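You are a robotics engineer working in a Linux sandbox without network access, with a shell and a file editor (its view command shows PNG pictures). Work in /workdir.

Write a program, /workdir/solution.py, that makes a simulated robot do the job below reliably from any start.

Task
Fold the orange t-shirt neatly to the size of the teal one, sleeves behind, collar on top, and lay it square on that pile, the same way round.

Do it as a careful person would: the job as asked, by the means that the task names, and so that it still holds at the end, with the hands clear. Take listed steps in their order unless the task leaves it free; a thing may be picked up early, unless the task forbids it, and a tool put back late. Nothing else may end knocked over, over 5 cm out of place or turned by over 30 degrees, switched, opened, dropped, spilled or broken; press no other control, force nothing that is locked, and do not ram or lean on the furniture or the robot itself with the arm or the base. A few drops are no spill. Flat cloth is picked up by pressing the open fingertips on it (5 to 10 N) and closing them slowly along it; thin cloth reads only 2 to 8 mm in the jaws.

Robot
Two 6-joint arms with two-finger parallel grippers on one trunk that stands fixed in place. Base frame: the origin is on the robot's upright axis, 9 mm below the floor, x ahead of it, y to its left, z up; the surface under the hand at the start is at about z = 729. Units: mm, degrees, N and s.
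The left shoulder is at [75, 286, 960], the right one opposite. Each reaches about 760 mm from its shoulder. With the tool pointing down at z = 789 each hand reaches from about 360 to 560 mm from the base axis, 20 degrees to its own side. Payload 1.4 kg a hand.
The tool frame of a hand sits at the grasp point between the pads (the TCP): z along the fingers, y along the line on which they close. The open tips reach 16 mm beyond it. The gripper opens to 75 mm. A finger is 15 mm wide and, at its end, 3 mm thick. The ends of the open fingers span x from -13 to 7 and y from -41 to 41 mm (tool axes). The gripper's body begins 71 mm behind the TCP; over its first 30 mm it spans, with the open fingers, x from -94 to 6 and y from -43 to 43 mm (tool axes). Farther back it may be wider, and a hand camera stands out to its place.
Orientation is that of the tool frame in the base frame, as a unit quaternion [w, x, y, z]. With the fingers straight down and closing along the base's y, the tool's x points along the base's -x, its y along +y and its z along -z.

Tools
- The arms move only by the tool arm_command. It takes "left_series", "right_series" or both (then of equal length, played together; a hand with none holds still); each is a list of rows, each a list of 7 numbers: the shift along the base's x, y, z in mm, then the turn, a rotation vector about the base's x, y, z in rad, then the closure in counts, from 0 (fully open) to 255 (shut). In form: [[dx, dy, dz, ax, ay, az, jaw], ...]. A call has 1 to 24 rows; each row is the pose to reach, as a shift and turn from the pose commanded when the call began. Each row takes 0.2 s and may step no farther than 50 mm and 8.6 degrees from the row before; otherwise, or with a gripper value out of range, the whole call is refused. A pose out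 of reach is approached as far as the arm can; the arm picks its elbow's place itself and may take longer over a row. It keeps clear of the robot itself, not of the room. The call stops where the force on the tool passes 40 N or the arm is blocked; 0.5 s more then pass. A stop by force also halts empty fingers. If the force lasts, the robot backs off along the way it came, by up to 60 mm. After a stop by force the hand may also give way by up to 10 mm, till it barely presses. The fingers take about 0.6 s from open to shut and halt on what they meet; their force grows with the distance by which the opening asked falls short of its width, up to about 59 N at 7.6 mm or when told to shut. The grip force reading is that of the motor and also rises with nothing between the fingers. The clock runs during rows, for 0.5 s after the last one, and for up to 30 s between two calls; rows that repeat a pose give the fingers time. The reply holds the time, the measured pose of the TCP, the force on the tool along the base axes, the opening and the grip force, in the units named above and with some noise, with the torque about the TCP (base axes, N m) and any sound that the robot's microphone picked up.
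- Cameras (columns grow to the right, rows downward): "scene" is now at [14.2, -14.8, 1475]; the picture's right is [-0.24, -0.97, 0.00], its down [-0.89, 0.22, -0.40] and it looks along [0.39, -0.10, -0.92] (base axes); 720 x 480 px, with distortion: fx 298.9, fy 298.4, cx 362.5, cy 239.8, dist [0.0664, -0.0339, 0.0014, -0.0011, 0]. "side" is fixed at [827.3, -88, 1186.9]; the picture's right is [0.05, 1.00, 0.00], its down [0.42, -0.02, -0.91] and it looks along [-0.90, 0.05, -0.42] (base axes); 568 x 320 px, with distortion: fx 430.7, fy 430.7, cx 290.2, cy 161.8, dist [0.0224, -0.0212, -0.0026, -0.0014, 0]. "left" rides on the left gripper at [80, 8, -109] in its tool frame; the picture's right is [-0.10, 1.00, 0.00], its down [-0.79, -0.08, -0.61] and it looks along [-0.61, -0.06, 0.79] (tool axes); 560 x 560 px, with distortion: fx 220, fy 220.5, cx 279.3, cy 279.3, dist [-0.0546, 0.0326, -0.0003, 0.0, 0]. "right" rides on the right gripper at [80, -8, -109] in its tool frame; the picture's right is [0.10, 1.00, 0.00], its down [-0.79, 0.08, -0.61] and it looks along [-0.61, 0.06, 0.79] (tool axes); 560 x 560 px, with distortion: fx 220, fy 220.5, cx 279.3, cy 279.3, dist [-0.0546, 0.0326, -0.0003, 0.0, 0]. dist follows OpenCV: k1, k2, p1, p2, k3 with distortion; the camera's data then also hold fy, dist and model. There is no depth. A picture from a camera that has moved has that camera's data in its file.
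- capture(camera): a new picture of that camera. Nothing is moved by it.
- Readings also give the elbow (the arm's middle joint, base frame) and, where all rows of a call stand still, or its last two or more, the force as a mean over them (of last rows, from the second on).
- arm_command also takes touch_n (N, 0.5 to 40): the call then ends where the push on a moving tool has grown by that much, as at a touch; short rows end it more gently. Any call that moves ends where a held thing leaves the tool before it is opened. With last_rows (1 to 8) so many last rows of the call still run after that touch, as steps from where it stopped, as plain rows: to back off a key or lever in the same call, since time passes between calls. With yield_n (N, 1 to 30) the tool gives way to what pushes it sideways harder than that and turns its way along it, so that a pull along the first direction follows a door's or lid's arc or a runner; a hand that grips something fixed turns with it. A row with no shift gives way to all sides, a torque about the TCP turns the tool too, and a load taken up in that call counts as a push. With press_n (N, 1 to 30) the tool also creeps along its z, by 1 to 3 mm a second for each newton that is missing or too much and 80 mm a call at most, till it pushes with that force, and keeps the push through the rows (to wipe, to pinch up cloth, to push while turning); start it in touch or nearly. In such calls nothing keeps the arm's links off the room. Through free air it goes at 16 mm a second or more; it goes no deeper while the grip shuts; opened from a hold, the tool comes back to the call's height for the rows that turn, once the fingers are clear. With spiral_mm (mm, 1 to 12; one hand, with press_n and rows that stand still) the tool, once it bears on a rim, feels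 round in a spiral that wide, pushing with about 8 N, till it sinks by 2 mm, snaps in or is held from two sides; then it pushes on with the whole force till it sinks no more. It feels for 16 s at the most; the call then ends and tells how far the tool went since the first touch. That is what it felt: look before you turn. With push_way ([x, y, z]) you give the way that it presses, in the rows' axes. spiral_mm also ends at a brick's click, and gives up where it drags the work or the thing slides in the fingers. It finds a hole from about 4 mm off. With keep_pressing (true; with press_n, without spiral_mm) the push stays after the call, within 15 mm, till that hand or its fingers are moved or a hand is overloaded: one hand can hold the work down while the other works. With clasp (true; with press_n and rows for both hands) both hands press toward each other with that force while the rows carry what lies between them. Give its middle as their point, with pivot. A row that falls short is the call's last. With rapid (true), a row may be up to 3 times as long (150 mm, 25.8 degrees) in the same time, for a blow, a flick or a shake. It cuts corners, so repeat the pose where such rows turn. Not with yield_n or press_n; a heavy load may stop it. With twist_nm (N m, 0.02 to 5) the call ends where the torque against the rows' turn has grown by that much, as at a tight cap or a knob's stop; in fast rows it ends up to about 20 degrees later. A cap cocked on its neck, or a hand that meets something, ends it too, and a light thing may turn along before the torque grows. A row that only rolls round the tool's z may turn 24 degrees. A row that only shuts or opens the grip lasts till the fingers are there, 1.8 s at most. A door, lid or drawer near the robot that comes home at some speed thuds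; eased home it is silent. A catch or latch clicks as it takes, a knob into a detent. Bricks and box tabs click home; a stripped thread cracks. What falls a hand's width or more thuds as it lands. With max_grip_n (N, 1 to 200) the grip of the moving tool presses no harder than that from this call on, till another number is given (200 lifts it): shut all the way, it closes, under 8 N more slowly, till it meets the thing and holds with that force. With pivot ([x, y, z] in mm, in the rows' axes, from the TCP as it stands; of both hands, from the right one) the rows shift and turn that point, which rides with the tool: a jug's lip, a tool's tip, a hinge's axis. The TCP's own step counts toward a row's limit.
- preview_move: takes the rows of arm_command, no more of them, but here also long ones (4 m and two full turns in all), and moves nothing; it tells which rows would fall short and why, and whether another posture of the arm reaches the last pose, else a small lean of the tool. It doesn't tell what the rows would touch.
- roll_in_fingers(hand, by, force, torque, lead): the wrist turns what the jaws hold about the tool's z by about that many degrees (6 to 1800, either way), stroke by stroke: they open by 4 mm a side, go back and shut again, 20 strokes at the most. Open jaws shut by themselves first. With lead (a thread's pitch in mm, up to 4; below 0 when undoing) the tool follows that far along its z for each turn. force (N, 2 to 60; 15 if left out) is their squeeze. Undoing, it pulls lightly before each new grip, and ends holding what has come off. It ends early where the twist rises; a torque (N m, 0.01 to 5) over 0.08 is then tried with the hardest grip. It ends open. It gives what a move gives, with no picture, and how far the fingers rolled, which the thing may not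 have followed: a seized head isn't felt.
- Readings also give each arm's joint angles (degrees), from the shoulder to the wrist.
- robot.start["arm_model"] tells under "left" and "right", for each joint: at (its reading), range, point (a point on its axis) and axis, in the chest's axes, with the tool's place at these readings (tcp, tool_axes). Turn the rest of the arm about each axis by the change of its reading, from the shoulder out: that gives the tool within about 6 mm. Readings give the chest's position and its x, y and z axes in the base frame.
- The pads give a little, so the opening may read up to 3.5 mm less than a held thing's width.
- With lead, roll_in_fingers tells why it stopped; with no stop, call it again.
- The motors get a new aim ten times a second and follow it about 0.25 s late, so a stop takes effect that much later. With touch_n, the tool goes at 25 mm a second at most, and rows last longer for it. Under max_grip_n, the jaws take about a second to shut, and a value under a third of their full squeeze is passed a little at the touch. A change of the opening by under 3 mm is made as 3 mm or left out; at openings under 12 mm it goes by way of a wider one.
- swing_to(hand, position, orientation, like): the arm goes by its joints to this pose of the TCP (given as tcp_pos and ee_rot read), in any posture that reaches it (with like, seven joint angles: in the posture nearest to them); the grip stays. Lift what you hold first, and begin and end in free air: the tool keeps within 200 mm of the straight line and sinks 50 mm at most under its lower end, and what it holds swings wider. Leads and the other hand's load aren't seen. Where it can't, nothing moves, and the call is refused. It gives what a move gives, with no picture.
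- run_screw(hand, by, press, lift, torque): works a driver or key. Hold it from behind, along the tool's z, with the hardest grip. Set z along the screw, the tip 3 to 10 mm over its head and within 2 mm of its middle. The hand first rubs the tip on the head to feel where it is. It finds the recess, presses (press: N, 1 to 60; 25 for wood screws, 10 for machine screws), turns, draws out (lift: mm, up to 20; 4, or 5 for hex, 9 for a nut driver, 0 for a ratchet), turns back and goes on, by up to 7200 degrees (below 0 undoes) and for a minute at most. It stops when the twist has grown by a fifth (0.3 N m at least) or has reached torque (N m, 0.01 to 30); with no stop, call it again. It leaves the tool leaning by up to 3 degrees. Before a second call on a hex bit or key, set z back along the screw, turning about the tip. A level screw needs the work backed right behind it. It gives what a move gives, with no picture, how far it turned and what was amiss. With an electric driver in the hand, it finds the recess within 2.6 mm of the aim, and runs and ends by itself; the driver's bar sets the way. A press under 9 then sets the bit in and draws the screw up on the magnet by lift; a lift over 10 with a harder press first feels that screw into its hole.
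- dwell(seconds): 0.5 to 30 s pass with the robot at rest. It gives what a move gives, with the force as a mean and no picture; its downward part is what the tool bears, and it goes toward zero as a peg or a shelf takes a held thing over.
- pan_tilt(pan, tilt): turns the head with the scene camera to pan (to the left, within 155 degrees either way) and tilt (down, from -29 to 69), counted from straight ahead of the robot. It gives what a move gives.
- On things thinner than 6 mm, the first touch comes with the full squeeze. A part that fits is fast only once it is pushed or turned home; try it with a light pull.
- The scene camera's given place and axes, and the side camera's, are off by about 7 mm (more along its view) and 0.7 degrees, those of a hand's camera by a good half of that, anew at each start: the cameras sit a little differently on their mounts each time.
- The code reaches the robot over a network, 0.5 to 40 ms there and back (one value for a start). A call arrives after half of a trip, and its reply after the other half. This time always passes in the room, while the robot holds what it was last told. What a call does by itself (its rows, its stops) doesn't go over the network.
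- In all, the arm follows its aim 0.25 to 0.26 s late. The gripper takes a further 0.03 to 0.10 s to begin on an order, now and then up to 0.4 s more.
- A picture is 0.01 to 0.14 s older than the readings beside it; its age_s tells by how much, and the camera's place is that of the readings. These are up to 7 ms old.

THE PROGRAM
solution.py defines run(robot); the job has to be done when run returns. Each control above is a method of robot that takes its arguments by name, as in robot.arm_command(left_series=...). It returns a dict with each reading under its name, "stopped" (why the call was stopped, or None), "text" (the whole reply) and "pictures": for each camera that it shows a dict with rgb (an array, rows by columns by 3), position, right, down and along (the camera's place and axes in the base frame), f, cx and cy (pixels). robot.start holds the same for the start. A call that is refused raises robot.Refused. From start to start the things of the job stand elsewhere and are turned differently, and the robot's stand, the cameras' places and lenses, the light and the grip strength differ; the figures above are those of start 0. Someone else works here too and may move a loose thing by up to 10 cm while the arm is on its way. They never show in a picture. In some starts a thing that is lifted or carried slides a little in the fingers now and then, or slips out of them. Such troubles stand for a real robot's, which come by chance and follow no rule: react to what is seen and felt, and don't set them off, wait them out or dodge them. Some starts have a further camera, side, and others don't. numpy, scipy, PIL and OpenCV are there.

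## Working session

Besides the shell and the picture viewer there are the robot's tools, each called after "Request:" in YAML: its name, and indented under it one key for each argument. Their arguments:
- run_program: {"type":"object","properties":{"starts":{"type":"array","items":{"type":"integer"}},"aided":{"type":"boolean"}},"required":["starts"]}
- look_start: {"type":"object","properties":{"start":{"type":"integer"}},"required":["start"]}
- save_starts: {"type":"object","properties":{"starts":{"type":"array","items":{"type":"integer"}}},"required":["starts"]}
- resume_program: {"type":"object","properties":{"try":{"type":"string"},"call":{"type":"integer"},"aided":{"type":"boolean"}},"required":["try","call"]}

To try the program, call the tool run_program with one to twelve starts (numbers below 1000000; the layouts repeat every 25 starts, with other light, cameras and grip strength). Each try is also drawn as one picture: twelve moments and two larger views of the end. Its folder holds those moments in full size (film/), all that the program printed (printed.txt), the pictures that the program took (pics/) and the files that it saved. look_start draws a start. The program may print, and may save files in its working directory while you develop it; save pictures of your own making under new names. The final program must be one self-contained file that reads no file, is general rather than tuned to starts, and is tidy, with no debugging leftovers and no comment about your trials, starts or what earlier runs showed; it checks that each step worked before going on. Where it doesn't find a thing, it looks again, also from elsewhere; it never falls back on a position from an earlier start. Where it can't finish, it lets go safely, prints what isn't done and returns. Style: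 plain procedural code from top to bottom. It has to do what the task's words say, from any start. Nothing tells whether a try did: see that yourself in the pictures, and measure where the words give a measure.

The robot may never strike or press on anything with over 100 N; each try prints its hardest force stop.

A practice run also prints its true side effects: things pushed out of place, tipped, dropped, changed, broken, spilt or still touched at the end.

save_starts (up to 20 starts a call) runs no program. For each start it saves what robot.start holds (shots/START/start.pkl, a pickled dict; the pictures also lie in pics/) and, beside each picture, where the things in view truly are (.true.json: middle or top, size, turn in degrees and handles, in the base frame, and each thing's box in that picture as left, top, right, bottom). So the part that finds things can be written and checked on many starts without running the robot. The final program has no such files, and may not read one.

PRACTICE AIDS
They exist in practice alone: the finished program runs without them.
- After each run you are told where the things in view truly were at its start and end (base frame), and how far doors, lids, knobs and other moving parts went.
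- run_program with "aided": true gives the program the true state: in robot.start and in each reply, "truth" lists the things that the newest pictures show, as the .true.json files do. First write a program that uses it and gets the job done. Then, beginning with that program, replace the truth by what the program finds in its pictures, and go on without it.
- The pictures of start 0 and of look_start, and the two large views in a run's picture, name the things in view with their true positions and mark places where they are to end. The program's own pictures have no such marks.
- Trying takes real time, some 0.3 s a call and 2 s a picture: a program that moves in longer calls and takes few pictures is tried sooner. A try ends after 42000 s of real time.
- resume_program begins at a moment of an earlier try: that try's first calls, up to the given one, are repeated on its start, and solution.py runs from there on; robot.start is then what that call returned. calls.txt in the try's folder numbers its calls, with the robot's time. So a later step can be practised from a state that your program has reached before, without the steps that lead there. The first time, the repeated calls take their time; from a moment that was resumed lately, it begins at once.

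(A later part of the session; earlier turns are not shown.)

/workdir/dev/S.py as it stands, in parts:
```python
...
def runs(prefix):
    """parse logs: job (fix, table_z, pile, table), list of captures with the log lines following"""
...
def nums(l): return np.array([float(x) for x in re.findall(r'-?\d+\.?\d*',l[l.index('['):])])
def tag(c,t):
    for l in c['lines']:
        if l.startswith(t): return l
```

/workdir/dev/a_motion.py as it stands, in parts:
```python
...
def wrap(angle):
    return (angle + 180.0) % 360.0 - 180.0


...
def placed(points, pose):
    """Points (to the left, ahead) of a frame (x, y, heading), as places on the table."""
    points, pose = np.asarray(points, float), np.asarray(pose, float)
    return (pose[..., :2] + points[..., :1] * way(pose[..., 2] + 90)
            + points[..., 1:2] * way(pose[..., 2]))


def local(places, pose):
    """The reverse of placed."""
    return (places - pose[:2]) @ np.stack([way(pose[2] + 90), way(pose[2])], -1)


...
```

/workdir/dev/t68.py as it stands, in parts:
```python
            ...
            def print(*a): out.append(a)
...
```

View /workdir/tmp/m.png

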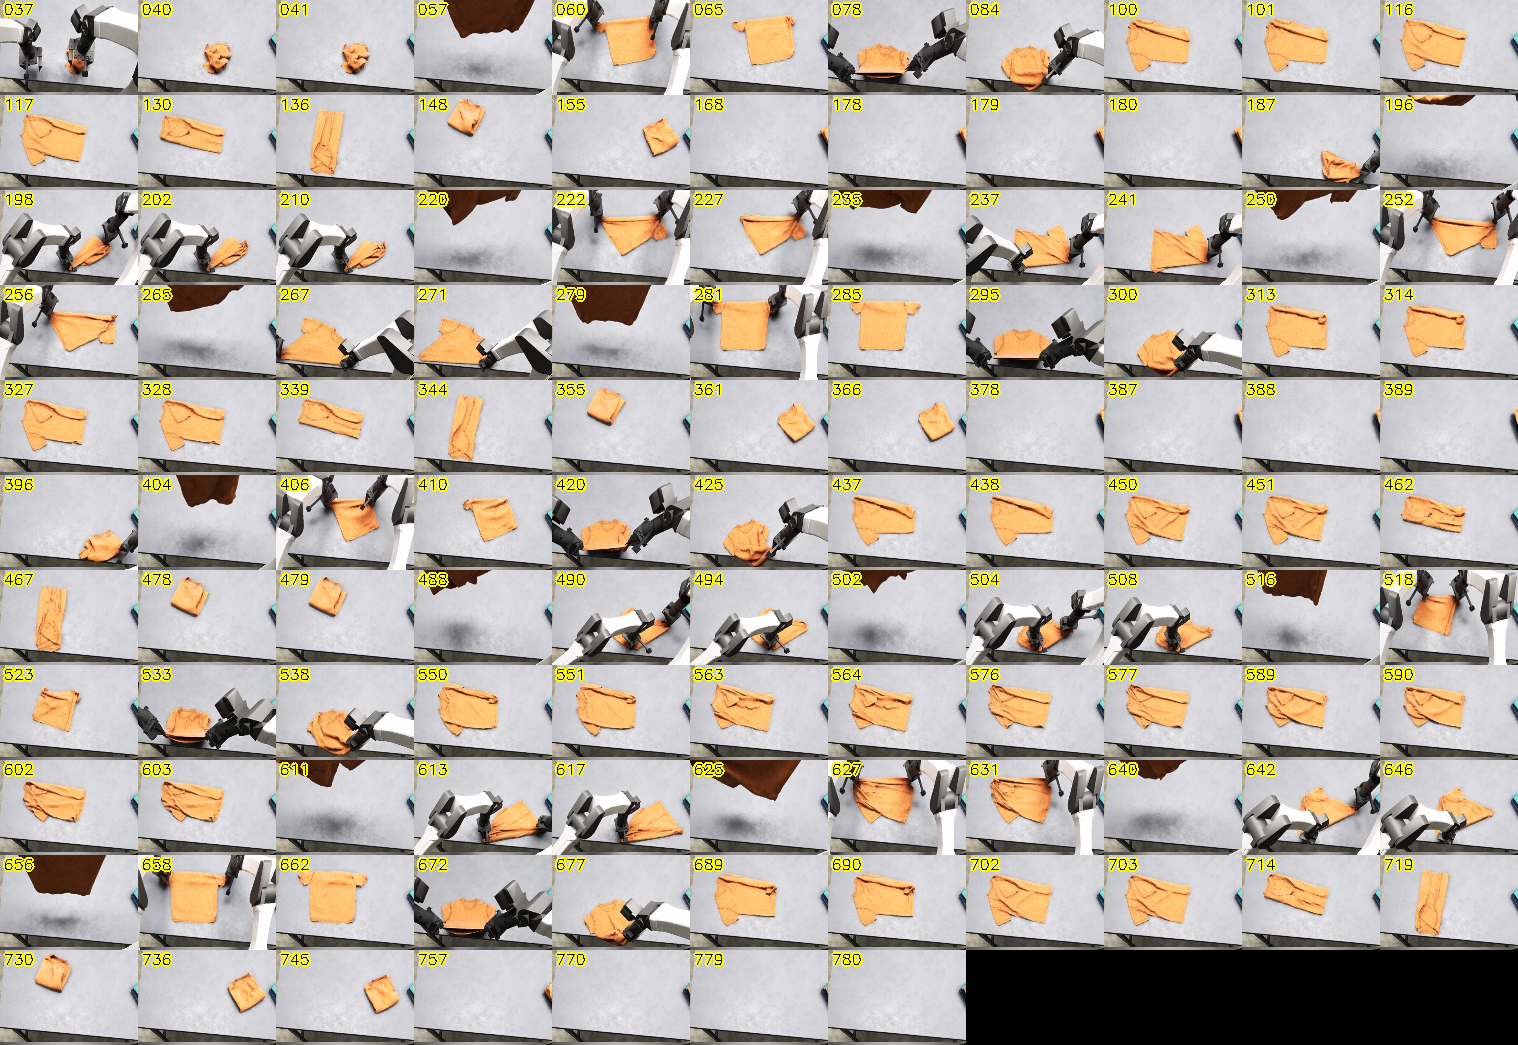

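```bash
cd /workdir/dev; cat > t69.py <<'EOF'
exec(open('S.py').read())
A=[]
for pre in ('075','076','077','078','08'):
  for j in runs(pre):
    r=int(os.path.basename(j['dir'])[:3]); s=p0=p1=None
    d=lambda c,pose:(lambda x:x[2]-x[:2].mean(0))(local(np.array(c['truth'][0][:2]+[c['truth'][1]])[:,:2],pose))
    for c in j['caps']:
        if not c['truth']: continue
        if tag(c,'PLAN S1'): side=np.sign(nums(tag(c,'PLAN S1'))[7])
        if tag(c,'PLAN strip'): s=c; p0=p1=None
        elif tag(c,'PLAN packet') and s: p0=p0 or c; p1=c
        elif tag(c,'PLAN top') and p0:
            w=nums(tag(s,'PLAN strip')); sp=np.r_[placed([0,210],w[:3]),w[2]]; base=-d(s,sp)[0]
            a,b=(nums(tag(x,'PLAN packet'))[:3] for x in (p0,p1)); v=nums(tag(c,'PLAN top')); t=v[:3]+[0,0,v[5]]
            nk=lambda x:local(np.array(x['truth'][1][:2]),sp)[0]; hm=lambda x:local(np.array(x['truth'][0][:2])[:,:2],sp)[:,0].mean()
            o=[side,sp[2]%360,sp[1],d(p0,a)[0]-base,d(p1,b)[0]-base,d(c,t)[0]-base,-(nk(p0)-nk(s)),-(hm(p0)-hm(s)),wrap(a[2]-sp[2]-180),float(tag(p1,'PLAN packet').split()[2])-np.mean(w[3:]),float(tag(c,'PLAN top').split()[2])-np.mean(w[3:])]
            A.append([r,j['n'],j['n']%25]+o); s=p0=None
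A=np.array(A); print('run n lay side hdg y | offset afterH, before draw, after draw | neck moved, hem moved, turned, widen packet, top'); print(A[np.argsort(A[:,4])].round().astype(int))
for lo,hi in ((0,155),(155,175),(175,195),(195,360),(0,360)):
    m=(A[:,4]>=lo)&(A[:,4]<hi); print(lo,hi,m.sum(),A[m,6:].mean(0),A[m,6:].std(0))
for lo,hi in ((-99,-25),(-25,-12),(-12,0),(0,12),(12,99)):
    m=(A[:,8]>=lo)&(A[:,8]<hi); print('offset',lo,hi,m.sum(),A[m,-2:].mean(0))
EOF
python3 t69.py
```

```text
run n lay side hdg y | offset afterH, before draw, after draw | neck moved, hem moved, turned, widen packet, top
[[  81  711   11    1  112  317    5    4   -4   -2   -3  -10    7   31]
 [  75  429    4    1  128  317    7    6   -2   -5  -12  -15    5   17]
 [  75  429    4    1  128  314    8    6    6   -4   -9  -15   11   13]
 [  76  471   21    1  132  364  -17  -16  -12  -11    5   -2   11   15]
 [  82  746   21    1  132  371  -13  -14  -43    0   13    0   15   26]
 [  75  446   21    1  133  364    3    2    0   -1   -1   -7    6    8]
 [  76  454    4    1  133  323    4    3   -1    2    0  -13   13   14]
 [  78  521   21    1  142  329    2    2    1    5    2    3    9    7]
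 [  81  744   19    1  142  304   15   12   -1    8   -6  -11   14   16]
 [  78  569   19    1  146  315  -14  -15  -23    4   18    1    9   19]
 [  76  455    5   -1  147  268   24   22   16    7  -16   -3    6   16]
 [  78  594   19    1  148  329  -16  -16  -23   -6    7    5   15   30]
 [  81  705    5    1  150  260   10    7    5   -4   -8  -17   10   21]
 [  81  707    7    1  150  230  -12  -13  -12    5   12    9   17   30]
 [  82  741   16    1  150  251  -10  -12  -21    1   13   -9   11   30]
 [  75  441   16    1  150  247    8    8    2   13    3   -4    4   21]
 [  76  466   16    1  150  270   -2   -3   -5    6    8   -2    5   13]
 [  75  441   16    1  150  266    4    6   -2    2   -1   -4    8   25]
 [  77  491   16    1  150  248    5    5    1    9    3   -8    7   11]
 [  75  445   20    1  151  284    1    2   -9   12   11    0    9   21]
 [  82  707    7    1  151  231  -32  -32  -42   15   36   17   26   47]
 [  76  470   20    1  151  282   -3   -1   -6   -2    2   -1    8   18]
 [  75  445   20    1  152  323  -20  -19  -22    1   21    3   10   23]
 [  77  495   20    1  152  261  -24  -25  -28  -10   13    1   16   24]
 [  78  503    3    1  153  202   36   34   28    8  -21  -13   20   29]
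 [  76  457    7    1  153  227  -20  -21  -22   -6    9    9   20   37]
 [  81  712   12    1  154  198    5    6    1   -2   -4   -6   14   10]
 [  75  437   12    1  154  192    3    2   -5    8    3    4   12   14]
 [  77  484    9    1  161   58    5    4    0    1   -2   -5   12   16]
 [  77  476    1    1  162   53   10   11   12    8   -4   -7   18   17]
 [  77  477    2    1  162  108   -3   -4   -8    4    4    7    9   13]
 [  77  487   12    1  165  116   -1   -3   -7    5    4    3   13   15]
 [  82  734    9    1  167   62    8    7    5   11    2    0   18   15]
 [  75  434    9    1  167   64   20   20   11   14   -6   -1   24   29]
 [  75  434    9    1  167   60   -8   -9  -13   11   16    5   13   20]
 [  75  427    2    1  167   92   -7   -6  -10    7   13    3   17   10]
 [  81  703    3    1  169  106    9    2    2   13    4    2   11   25]
 [  81  718   18    1  171   35   -1   -2   -9    3    4   -1    9    4]
 [  81  735   10    1  172   56   -8   -8   -9   -5    5   -7   13   20]
 [  76  468   18    1  172   37  -14   -6   -8    6   17    4   10    8]
 [  77  492   17    1  173   26   -8   -9  -20   -7    4   -5   18   17]
 [  75  442   17    1  174   24   -1    0   -8   -2    0   -4   24   24]
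 [  81  708    8    1  175   43    5    1   -2   -3   -5   -9   11   23]
 [  77  481    6    1  176    0  -14  -16  -22    4   15    5   15   19]
 [  82  749   24    1  180  -67   -9   -9  -28  -13    0   -8   15   22]
 [  82  713   13    1  181  -44  -22  -24  -22  -16    6    0   13   21]
 [  78  513   13   -1  182  -45   20   20   14   11  -10    0   12   11]
 [  77  488   13   -1  183  -43   13   13    6    4   -8   -1    8    9]
 [  82  738   13    1  183  -51  -26  -25  -25  -15   12   -3    8   12]
 [  75  438   13   -1  189  -66   25   25   21   13  -15    4   17   10]
 [  82  736   11    1  189 -138   -7   -6   -6   -7    3   -6   11   22]
 [  78  619   19   -1  192 -107   -3    4    4    4    2    9   20   14]
 [  76  472   22   -1  194 -117   -8   -9  -15    2    9    5   14   30]
 [  77  499   24   -1  195 -117   22   22   18   -5  -20  -13   18   14]
 [  78  524   24   -1  195 -116   -7   -7   -8  -11   -5    0    5    6]
 [  75  449   24   -1  195 -118    9    9    6    1   -8    1   13   17]
 [  78  500    0   -1  206 -217    3    5   -5  -13  -17    0   17   23]
 [  78  510   10   -1  207 -227   -5   -2    1    9    7   13    8    4]
 [  75  435   10   -1  208 -232   -1   -1  -10    8    7    7   16   21]
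 [  76  464   14   -1  210 -235    4    5   -3   17    7   12   14   25]
 [  82  760   10   -1  211 -254  -13  -13  -19    2   12    4   14   15]
 [  77  483    8   -1  212 -236    5    4   -9   22    4   15    1   17]
 [  76  465   15   -1  212 -281    5    5   -2    1   -4    1    7   29]
 [  78  511   11   -1  222 -168    3    4    1   -3   -3   -4   10    5]]
0 155 28 [-1.5 -2.3 -7.9  2.   3.6 -3.2 11.5 21.1] [14.7 14.3 15.5  6.7 11.5  8.   5.1  9.1]
155 175 14 [ 0.2 -0.2 -4.4  4.8  4.3 -0.5 14.8 16.5] [9.  8.1 8.9 6.1 6.6 4.6 4.7 6.5]
175 195 14 [-0.  -0.1 -4.2 -2.3 -1.6 -1.2 12.9 16.5] [15.5 15.6 15.7  9.1  9.7  6.   4.   6.5]
195 360 8 [ 0.3  0.9 -5.7  5.4  1.7  5.9 10.8 17.3] [ 6.   5.8  6.3 10.6  8.7  6.4  5.2  8.4]
0 360 64 [-0.6 -0.9 -6.   2.1  2.4 -1.  12.4 18.6] [13.  12.7 13.6  8.2 10.1  7.4  5.   8.2]
offset -99 -25 4 [18.  29.8]
offset -25 -12 14 [13.5 22.8]
offset -12 0 24 [10.8 17.9]
offset 0 12 16 [11.6 14.1]
offset 12 99 6 [15.3 16.3]
```

```bash
cd /workdir/dev; ls; cat final.sh; diff <(cat bak/r83/*.py 2>/dev/null | wc -l) <(cat a_motion.py b_vision.py c_hands.py d_steps.py e_fold.py f_run.py | wc -l); ls bak/r83; grep -n "def fold_in_half" -A95 e_fold.py
```

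```text
S.py
a_motion.py
b_vision.py
bak
build.sh
c_hands.py
cal.pkl
cal15.pkl
common.py
d_steps.py
dbg.py
draws.py
e_fold.py
edit.py
ends.py
eye.py
f2.sh
f_run.py
fake.py
fake2.py
fake3.py
final.sh
g1.py
g2.py
h1.py
hang_outlines.pkl
kin.py
l1.py
last.sh
lay.py
layouts.pkl
lg.sh
ly.py
mkres.py
ms.py
old
p1.py
p2.py
pa.py
pe.py
pl.py
pm.py
pv.py
quiet.py
raw.py
row.py
s1.py
seq.py
show.py
sm2.py
smoke.py
st.py
steps.py
story.py
sum.py
t1.py
t10.py
t11.py
t12.py
t13.py
t14.py
t15.py
t16.py
t17.py
t18.py
t19.py
t2.py
t20.py
t21.py
t22.py
t23.py
t24.py
t25.py
t26.py
t27.py
t28.py
t29.py
t3.py
t30.py
t31.py
t32.py
t33.py
t34.py
t35.py
t36.py
t37.py
t38.py
t39.py
t4.py
t40.py
t41.py
t42.py
t43.py
t44.py
t45.py
t46.py
t47.py
t48.py
t49.py
t5.py
t50.py
t51.py
t52.py
t53.py
t54.py
t55.py
t56.py
t57.py
t58.py
t59.py
t6.py
t60.py
t61.py
t62.py
t63.py
t64.py
t65.py
t66.py
t67.py
t68.py
t69.py
t7.py
t8.py
t9.py
to.sh
tops.pkl
tr.py
tv.py
tv.sh
two.sh
v1.py
v10.py
v11.py
v12.py
v2.py
v3.py
v4.py
v5.py
v6.py
v7.py
v8.py
v9.py
ws.py
x_fling.py
x_full.py
x_guard.py
x_h4.py
x_head.py
x_job.py
x_k.py
x_p.py
x_p2.py
x_p3.py
x_p4.py
x_res.py
x_snap.py
x_survey.py
x_t.py
x_v.py
x_y.py
zoom.py
#!/bin/bash
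cd /workdir/dev; cat [a-f]_*.py | grep -v -E '^\s*print\("(PLAN|STEP)' | sed 's/neck, width, cost = find_neck(outline, pose)/neck = find_neck(outline, pose)[0]/' | python3 -c "
import sys
s=sys.stdin.read()
s=s.replace('''    folded, size, jut = measure_folded(job, job[\"pile\"][2], ON_PILE)
    return folded, size, jut
''','''    return measure_folded(job, job[\"pile\"][2], ON_PILE)
''')
open('/workdir/solution.py','w').write(s)"
python3 -B - <<'PY'
import ast,re,sys
sys.path.insert(0,'/workdir'); import solution
s=open('/workdir/solution.py').read(); t=ast.parse(s)
for n in t.body:
    names=[n.name] if isinstance(n,ast.FunctionDef) else [x.id for tg in getattr(n,'targets',[]) for x in ast.walk(tg) if isinstance(x,ast.Name)]
    for k in names:
        if len(re.findall(r'\b%s\b'%k,s))<2 and k!='run': print('unused',k)
    if isinstance(n,ast.FunctionDef):
        st={x.id for x in ast.walk(n) if isinstance(x,ast.Name) and isinstance(x.ctx,ast.Store)}|{a.arg for a in n.args.args}
        ld={x.id for x in ast.walk(n) if isinstance(x,ast.Name) and isinstance(x.ctx,ast.Load)}
        if st-ld-{'_'}: print('unused in',n.name,st-ld-{'_'})
print(len(s.split('\n')),'lines; longest',max(map(len,s.split('\n'))),'; over 120:',sum(len(l)>120 for l in s.split('\n')))
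PY
grep -n "print(" /workdir/solution.py
1c1
< 3674
---
> 1850
a_motion.py
b_vision.py
c_hands.py
d_steps.py
e_fold.py
f_run.py
solution.py
297:def fold_in_half(job, collar):
298-    """Slides the strip to where both hands have room and folds it in half. Gives the collar's new heading, or None."""
299-    for attempt in range(6):
300-        outline, _ = see_shirt(job, 12)
301-        strip = measure_strip(outline, collar)
302-        if strip is None:
303-            break
304-        starts = {hand: (u, np.clip(edge_along(outline, strip, u, True), -25, -10) - bite(job) - 3)
305-                  for hand, u in zip(HANDS, (-HALF_SPAN / 2, HALF_SPAN / 2))}
306-        cost, grips = choose_grips(job, {hand: (placed(start, strip), strip[2]) for hand, start in starts.items()}, 1.0)
307-        outer_finger_lower = turned(at(way(strip[2] + 90), 0), 5)
308-        if attempt == 0 or cost > OUT_OF_REACH:
309-            goal, marks = plan_half_fold(job, strip)
310-            poses = np.array([between(strip, goal, share, STRIP_MIDDLE) for share in np.linspace(0, 1, 8)])
311-            slide(job, marks, poses)
312-            collar = poses[4, 2]
313-        elif pinch(job, {hand: (place, outer_finger_lower @ rot) for hand, (place, rot) in grips.items()}, 44):
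314-            routes = {hand: np.array([(u, v + 2 * share * (HALF_LINE - v), height) for share, height in HALF_FOLD])
315-                      for hand, (u, v) in starts.items()}
316-            return strip[2] + 180 if turn_over(job, grips, strip, routes, [0, -48, -6]) else None
317-    return None
```

```bash
cd /workdir/dev; cat e_fold.py
```

```text
# ---------------------------------------------------------------- folding the sides
# The shirt hangs by the corners of its hem and its top is laid down. One hand, the keeper, holds on to its corner;
# the other takes the shoulder on that side. Laid face down by these two, that side falls over the back.
# A lay with the hands in the same order as before turns the shirt over; so it is laid until that brings the back up.
# In both lays the first of the hands is on the pose's left; side is 1 if that one is the keeper, else -1.

COLLAR_LAY = [(130, 490), (55, 420), (-50, 380), (-150, 330), (-240, 272), (-310, 220)]
SIDE_LAY = [(420, 405), (70, 50), (35, 18), (0, 12)]
SIDE_SPAN = 372.0  # from the hem's corner to the grip on the shoulder
SHOULDER_GRIP = 95.0  # from the middle line
KEEPER_REST = np.array([185.0, -300.0, 130.0])
FRONT, UNCLEAR, BACK = 1, 0, -1  # which face of the shirt is up


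def arc(start, end, rise):
    """A route over which an edge is turned from one point (u, v) to another."""
    turns = np.linspace(0, np.pi, 7)[1:]
    return np.c_[start + np.outer(1 - np.cos(turns), np.subtract(end, start)) / 2,
                 14 + rise * over(np.sin(turns)) ** 1.6]


def turn_over(job, grips, pose, routes, onward):
    """Carries an edge over and lets go of it while moving onward, which uncurls it. False if it was lost before."""
    rots = {hand: rot for hand, (_, rot) in grips.items()}
    done = follow(job, pose, routes, rots, [28] * len(routes["left"]))
    if done:
        set_gap(job, HANDS, 24)
        away = {hand: route[-1] + onward + np.outer([0, 40], UP) for hand, route in routes.items()}
        follow(job, pose, away, rots, [15, 25])
    let_go(job, HANDS, 24)
    return done


def plan_lays(job):
    """For each order of the hands and each keeper: cost and best pose of the collar's lay, and of the side's."""
    if job["plans"]:
        return job["plans"]
    collar_lays, side_lays = {}, {}
    top = np.r_[every([-170, -60, 60, 170], [0, -120]), every([-120, 0, 120], [70, -200])]
    body = np.r_[every([-225, -120, -15, 90, 190], [5, 100, 190, 280]), [(-165, 350), (-90, 320)]]
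    askew_to_camera = over(abs((LAY_POSES[:, :2] * way(LAY_POSES[:, 2] + 90)).sum(-1)), 40)
    top_cost = 4 * ground_cost(job, top) + 1.5 * askew_to_camera
    for side in (1, -1):
        body_cost = 6 * ground_cost(job, body * [side, 1]) + 2 * over(
            50, outside_box(placed((-side * 150, 410), LAY_POSES), job["pile"], PILE_SIZE))
        for hands in itertools.permutations(HANDS):
            keeper, other = hands[::side]
            cost = (top_cost + 0.7 * route_cost(side_by_side(hands, SHIRT_WIDTH, COLLAR_LAY))
                    + 2 * route_cost({keeper: [KEEPER_REST * [side, 1, 1]], other: [(side * SHOULDER_GRIP, -50)]}))
            collar_lays[hands, keeper] = cost.min(), LAY_POSES[cost.argmin()]
            cost = (body_cost + route_cost(side_by_side(hands, SIDE_SPAN, SIDE_LAY[::3]))
                    + 2 * route_cost({keeper: [(side * 160, 270)], other: [(-side * 155, 330)]}))
            side_lays[hands, keeper] = cost.min(), LAY_POSES[cost.argmin()]
    job["plans"] = collar_lays, side_lays
    return job["plans"]


def choose_side_lay(job, hands, keeper, face):
    """After this lay of the collar: the cost, the hands' order and the pose of the side's lay, and the face then up.

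    The cloth lies smoothest after a second lay, with fresh grips, away from the robot.
    """
    choices = []
    for order, next_face, penalty in ((hands, -face, 130), (hands[::-1], face, 80)):
        cost, pose = plan_lays(job)[1][order, keeper]
        choices.append((cost + penalty * (next_face == BACK) + 60 * (order == HANDS), order, pose, next_face))
    return cheapest(choices)


def choose_collar_lay(job, wished):
    """The cost, the hands' order (as wished, if that goes well), the keeper and the pose of the collar's lay."""
    choices = []
    for (hands, keeper), (cost, pose) in plan_lays(job)[0].items():
        side_cost = choose_side_lay(job, hands, keeper, FRONT)[0]
        penalty = 150 * (hands != wished) + 100 * (keeper == "left")
        choices.append((cost + 2 * over(cost, 250) + side_cost + penalty, hands, keeper, pose))
    return cheapest(choices)


def lay_collar(job, grips, span):
    """Lays the shirt's top down. Gives the hands' order, the keeper, the pose and the face that is up; or None."""
    wished = tuple(grips)
    for attempt in range(2):
        _, hands, keeper, pose = choose_collar_lay(job, wished)
        upright = turned_grips(grips, hands, pose)
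        splayed = {hand: turned(at(way(pose[2]), 0), tilt) @ upright[hand] for hand, tilt in zip(hands, (-25, 25))}
        if not (follow(job, pose, side_by_side(hands, span, COLLAR_LAY[:1]), upright, [45])
                and follow(job, pose, side_by_side(hands, span, COLLAR_LAY[1:]), splayed, [35, 40, 40, 40, 35])):
            set_down(job)
            return None
        outline, picture = see_shirt(job)
        neck, width, misfit = find_neck(outline, pose)
        mark = collar_mark(picture, neck, job["table_z"] + 6)
        print("PLAN collar %.0f w%.0f m%.2f" % (misfit, width, mark), np.r_[placed([0, -100], neck), neck[2]], local(neck[:2], pose), pose, keeper)
        if misfit < 60 and 72 < width < 116 and not 0.4 < mark < 0.5:
            return hands, keeper, pose, FRONT if mark > 0.45 else BACK
        if attempt > 0 and misfit < 105:
            return hands, keeper, pose, UNCLEAR
        carry(job, {hand: [(above(job, tip_of(job["aim"][hand]), 490), upright[hand])] for hand in HANDS}, [55])
        wished = hands[::-1] if mark < 0.4 else hands
    lay_open(job, grips, span)
    return None


def shoulder_spot(job, outline, neck, side):
    """The place on the shoulder where its side is to fold, and the heading to close along."""
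    u = side * SHOULDER_GRIP
    return placed([u, np.clip(edge_along(outline, neck, u, True), -55, -10) - bite(job) - 4], neck), neck[2] + 90


def take_shoulder(job, hand, side, pose):
    """Pinches the shoulder of the top that was laid at this pose. Gives the grip, or None."""
    for _ in range(4):
        outline, _ = see_shirt(job)
        neck, width, cost = find_neck(outline, pose)
        print("PLAN neck %.0f w%.0f" % (cost, width), np.r_[placed([0, -100], neck), neck[2]], local(neck[:2], pose))
        cost, grips = choose_grips(job, {hand: shoulder_spot(job, outline, neck, side)}, 2.0)
        if cost < OUT_OF_REACH and pinch(job, grips, 42):
            return grips[hand]
    return None


def lay_side(job, grips, hands, side, pose):
    """Lifts the shirt by hem corner and shoulder, lays it flat and turns that corner in. False if a hand lost it."""
    apart = over(SIDE_SPAN - 20, np.linalg.norm(grips["left"][0] - grips["right"][0])) / 2
    raised = {hand: [(above(job, place + [0, SIDE[hand] * min(apart, out)], max(height, height_of(job, hand))), rot)
                     for out, height in ((0, 60), (30, 190), (50, 330))] for hand, (place, rot) in grips.items()}
    rots, corner = turned_grips(grips, hands, pose), np.array([side * SIDE_SPAN / 2, 0])
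    done = (carry(job, raised, [35, 55, 55])
            and follow(job, pose, side_by_side(hands, SIDE_SPAN, SIDE_LAY[:1]), rots, [45])
            and follow(job, pose, side_by_side(hands, SIDE_SPAN, SIDE_LAY[1:]), rots, [65, 30, 20])
            and follow(job, pose, {hands[::side][0]: arc(corner, corner + [-side * 2, 98], 48)}, rots, [25] * 6))
    if done:
        let_go(job, HANDS, 34)
    else:
        set_down(job)
    return done


def measure_half_folded(outline, side, pose):
    """After the side's lay: the neck's pose, or None; and how far from the middle line the fold runs."""
    expected = np.r_[placed([-side * 230, 90], pose), pose[2] - side * 95]
    neck, _, misfit = find_neck(outline, expected, NECK_MARKS[side * NECK_MARKS[:, 0] > -70])
    corner = outline[np.argmax(local(outline, neck) @ [side, -1])]
    neck[2] = heading(neck[:2] - corner + side * SHIRT_WIDTH / 2 * way(neck[2] + 90))
    fold = -(side * sides_at(outline, neck, [-70, -130, -190, -370])).min(1)
    print("PLAN S1 %.0f" % misfit, np.r_[placed([side * 60, -210], neck), neck[2]], fold, local(corner, neck))
    return (neck if misfit < 90 and local(corner, neck)[1] < 45 - SHIRT_LENGTH else None), fold


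def take_open_side(job, hands, side, pose):
    """Pinches the hem's corner and the shoulder on the side that lies open. Gives the grips, or None."""
    keeper, other = hands[::side]
    for _ in range(3):
        outline, _ = see_shirt(job)
        neck, _ = measure_half_folded(outline, side, pose)
        if neck is None:
            break
        inward = neck[2] - side * 45
        corner = farthest(outline, inward + 180) + (bite(job) + 8) * way(inward)
        cost, grips = choose_grips(job, {keeper: (corner, inward), other: shoulder_spot(job, outline, neck, side)}, 1.0)
        if cost < OUT_OF_REACH and pinch(job, grips, 42):
            return grips
    return None


def fold_first_side(job, grips, hands, keeper, pose, face):
    """Lays the shirt face down with one side over its back. Gives the hands' order, the side and the pose; or None."""
    side = 1 if hands[0] == keeper else -1
    rest, rots = KEEPER_REST * [side, 1, 1], turned_grips(grips, hands, pose)
    if outside_box(placed(rest, pose), job["table"], TABLE_SIZE) > 90:  # a dropped corner would swing off the table
        follow(job, pose, {keeper: [rest], OTHER[keeper]: [(-side * 90, -290, 30)]}, rots, [40])
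    let_go(job, [OTHER[keeper]])
    shoulder = follow(job, pose, {keeper: [rest]}, rots, [40]) and take_shoulder(job, OTHER[keeper], side, pose)
    if not shoulder:
        set_down(job)
        return None
    grips = {keeper: (placed(rest, pose), rots[keeper]), OTHER[keeper]: shoulder}
    _, order, pose, face = choose_side_lay(job, hands, keeper, face)
    hands, side, flap_on_top = order, 1 if order[0] == keeper else -1, order == hands
    for lays in range(1, 6):
        if not grips or not lay_side(job, grips, hands, side, pose):
            break
        outline, picture = see_shirt(job)
        neck, fold = measure_half_folded(outline, side, pose)
        if neck is not None:
            print("PLAN face", face, collar_mark(picture, neck, job["table_z"] + 6))
            sleeve_out = (side * local(outline, neck)[:, 0]).max() > 210
            if collar_mark(picture, neck, job["table_z"] + 6) > (0.6 if face == BACK else 0.45):
                face = FRONT
            elif face == BACK and flap_on_top and sleeve_out and (79 if lays < 3 else 74) < fold[:3].mean() < 106:
                return hands, side, pose
        face, flap_on_top = BACK if face == FRONT else FRONT, True
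        grips = lays < 5 and take_open_side(job, hands, side, pose)
        job["down"] = None if grips else pose[2]
    return None


def fold_second_side(job, hands, side, pose):
    """Turns the other sleeve and side over the back. Gives the heading of the collar, or None."""
    keeper, other = hands[::side]
    for _ in range(3):
        outline, _ = see_shirt(job)
        neck, first_fold = measure_half_folded(outline, side, pose)
        if neck is None:
            break
        points = local(outline, neck) * [side, 1]
        tip, corner = (points[np.argmax(points @ outward)] for outward in ([1, 0.45], [1, -1]))
        starts = {other: tip - bite(job) * np.array([1.4, 0.8]), keeper: corner - bite(job) * np.array([1.4, -1.0])}
        folds = {other: np.clip(198 - first_fold[:3].mean(), 99, 116), keeper: np.clip(188 - first_fold[3], 94, 113)}
        cost, grips = choose_grips(job, {hand: (placed(start * [side, 1], neck), neck[2] + 90)
                                         for hand, start in starts.items()}, 0.3)
        if cost < OUT_OF_REACH and pinch(job, grips, 42):
            routes = {hand: arc((u, v), (2 * folds[hand] - u, v), 0.85 * (u - folds[hand])) * [side, 1, 1]
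                      for hand, (u, v) in starts.items()}
            return neck[2] if turn_over(job, grips, neck, routes, [-side * 45, 0, 8]) else None
    return None


# ---------------------------------------------------------------- folding in half

HALF_SPAN = 120.0
HALF_LINE = -234.0  # the grips on the shoulders are mirrored in this line
HALF_FOLD = [(0.04, 52), (0.16, 112), (0.34, 147), (0.56, 140), (0.79, 91), (0.95, 43), (1, 30)]  # share, height
STRIP_MARKS = [(0, -85), (0, -335)]  # where the strip is pressed to slide it
STRIP_MIDDLE, FOLDED_MIDDLE = (0, -210), (0, -345)


def measure_strip(outline, collar):
    """The pose of the strip's collar end, in line with the middles of both its ends; None if it is no neat strip."""
    lengthwise = heading(np.linalg.eigh(np.cov(outline.T))[1][:, 1])
    pose = np.r_[outline.mean(0), collar + wrap(2 * (lengthwise - collar)) / 2]
    levels = np.array([-395.0, -370, -345, -110, -85, -60])
    for _ in range(3):
        pose[:2] = placed([0, local(outline, pose)[:, 1].max()], pose)
        slope, offset = np.polyfit(levels, sides_at(outline, pose, levels).mean(1), 1)
        pose = np.r_[placed([offset, 0], pose), pose[2] + np.degrees(np.arctan(slope))]
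    width, length = np.ptp(local(outline, pose), axis=0)
    print("PLAN strip %.0f %.0f" % (width, length), np.r_[placed([0, -210], pose), pose[2]], np.ptp(sides_at(outline, pose, np.arange(-60, -401, -40)), axis=1))
    waist = np.ptp(sides_at(outline, pose, [-140, -200, -260]), axis=1).mean()
    return pose if waist > 158 and width < 210 and abs(length - SHIRT_LENGTH) < 35 else None


def between(start, goal, share, pivot=(0.0, 0.0)):
    """The pose part of the way to the goal, if the point pivot of the frame goes straight."""
    angle = start[..., 2] + share * wrap(goal[..., 2] - start[..., 2])
    middle = (1 - share) * placed(pivot, start) + share * placed(pivot, goal)
    origin = placed(np.negative(pivot), np.concatenate([middle, angle[..., None]], -1))
    return np.concatenate([origin, angle[..., None]], -1)


def pressing_rots(job, hand, mark, poses):
    """The cost and the orientations in which a hand stays on a point of the cloth as this passes through poses."""
    places = placed(mark, poses)
    turns = np.round((poses[:, 2] - poses[0, 2]) / 5).astype(int)
    order = np.array([np.roll(np.arange(len(GRIP_ROTS)).reshape(-1, 72), -turn, 1) for turn in turns])
    costs = np.array([pressing_cost(job, hand, place)[picks] for place, picks in zip(places, order)])
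    total = costs.min(1).mean(0) + 0.1 * abs(wrap(2 * (GRIP_YAWS[:72] - poses[0, 2])))
    yaw = total.argmin()
    return total[yaw], [GRIP_ROTS[picks[cost[:, yaw].argmin(), yaw]] for picks, cost in zip(order, costs)]


def slide(job, marks, poses, height=8, push=0.3):
    """Presses open fingertips on points of a folded shirt and slides it, as it lies, through the poses."""
    waypoints = {}
    for hand, mark in marks.items():
        places, rots = placed(mark, poses), pressing_rots(job, hand, mark, poses)[1]
        ground = ground_at(job, places[0])
        waypoints[hand] = ([(above(job, places[0], ground + height + 32), rots[0])]
                           + [(above(job, place, ground + height) - push * give_of(hand, place), rot)
                              for place, rot in zip(places, rots)]
                           + [(above(job, places[-1], ground + rise), rots[-1]) for rise in (6, 40, 130)])
    grips = {hand: (points[0][0][:2], points[0][1]) for hand, points in waypoints.items()}
    if hover(job, grips, 75) and carry(job, waypoints, [40, 10] + [15] * (len(poses) - 1) + [1 + 3 * push, 18, 50]):
        park(job)
    else:
        let_go(job, marks, 75)


def plan_half_fold(job, strip):
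    """The best pose of the strip for carrying its collar away from the robot, and where the hands press to slide it."""
    marks = dict(zip(HANDS, sorted(STRIP_MARKS, key=lambda mark: -heading(placed(mark, strip)))))
    footprint = every([-95, 0, 95], np.linspace(0, -440, 5))
    berth, _, side = plan_draw(job)
    cost = (route_cost(side_by_side(HANDS[::-1], HALF_SPAN, [(-38, 0), (-425, 30), (-470, 30)]), 116)
            + 0.5 * route_cost({hand: [(*mark, 0)] for hand, mark in marks.items()}, 140)
            + 0.5 * abs(wrap(LAY_POSES[:, 2] - 180)) + 10 * over(abs(wrap(LAY_POSES[:, 2] - strip[2])), 125)
            + 0.15 * np.linalg.norm(placed(FOLDED_MIDDLE, LAY_POSES) - placed(BESIDE_PILE * [side, 1], berth), axis=-1)
            + sum(8 * over(15, free_room(job, placed((u, 0), LAY_POSES))) for u in (-70, 70)))
    for share, weight in ((0.25, 2), (0.5, 2), (0.75, 2), (1, 6)):
        cost += weight * ground_cost(job, footprint, between(strip, LAY_POSES, share, STRIP_MIDDLE))
    return LAY_POSES[cost.argmin()], marks


def fold_in_half(job, collar):
    """Slides the strip to where both hands have room and folds it in half. Gives the collar's new heading, or None."""
    for attempt in range(6):
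        outline, _ = see_shirt(job, 12)
        strip = measure_strip(outline, collar)
        if strip is None:
            break
        starts = {hand: (u, np.clip(edge_along(outline, strip, u, True), -25, -10) - bite(job) - 3)
                  for hand, u in zip(HANDS, (-HALF_SPAN / 2, HALF_SPAN / 2))}
        cost, grips = choose_grips(job, {hand: (placed(start, strip), strip[2]) for hand, start in starts.items()}, 1.0)
        outer_finger_lower = turned(at(way(strip[2] + 90), 0), 5)
        if attempt == 0 or cost > OUT_OF_REACH:
            goal, marks = plan_half_fold(job, strip)
            poses = np.array([between(strip, goal, share, STRIP_MIDDLE) for share in np.linspace(0, 1, 8)])
            slide(job, marks, poses)
            collar = poses[4, 2]
        elif pinch(job, {hand: (place, outer_finger_lower @ rot) for hand, (place, rot) in grips.items()}, 44):
            routes = {hand: np.array([(u, v + 2 * share * (HALF_LINE - v), height) for share, height in HALF_FOLD])
                      for hand, (u, v) in starts.items()}
            return strip[2] + 180 if turn_over(job, grips, strip, routes, [0, -48, -6]) else None
    return None
```

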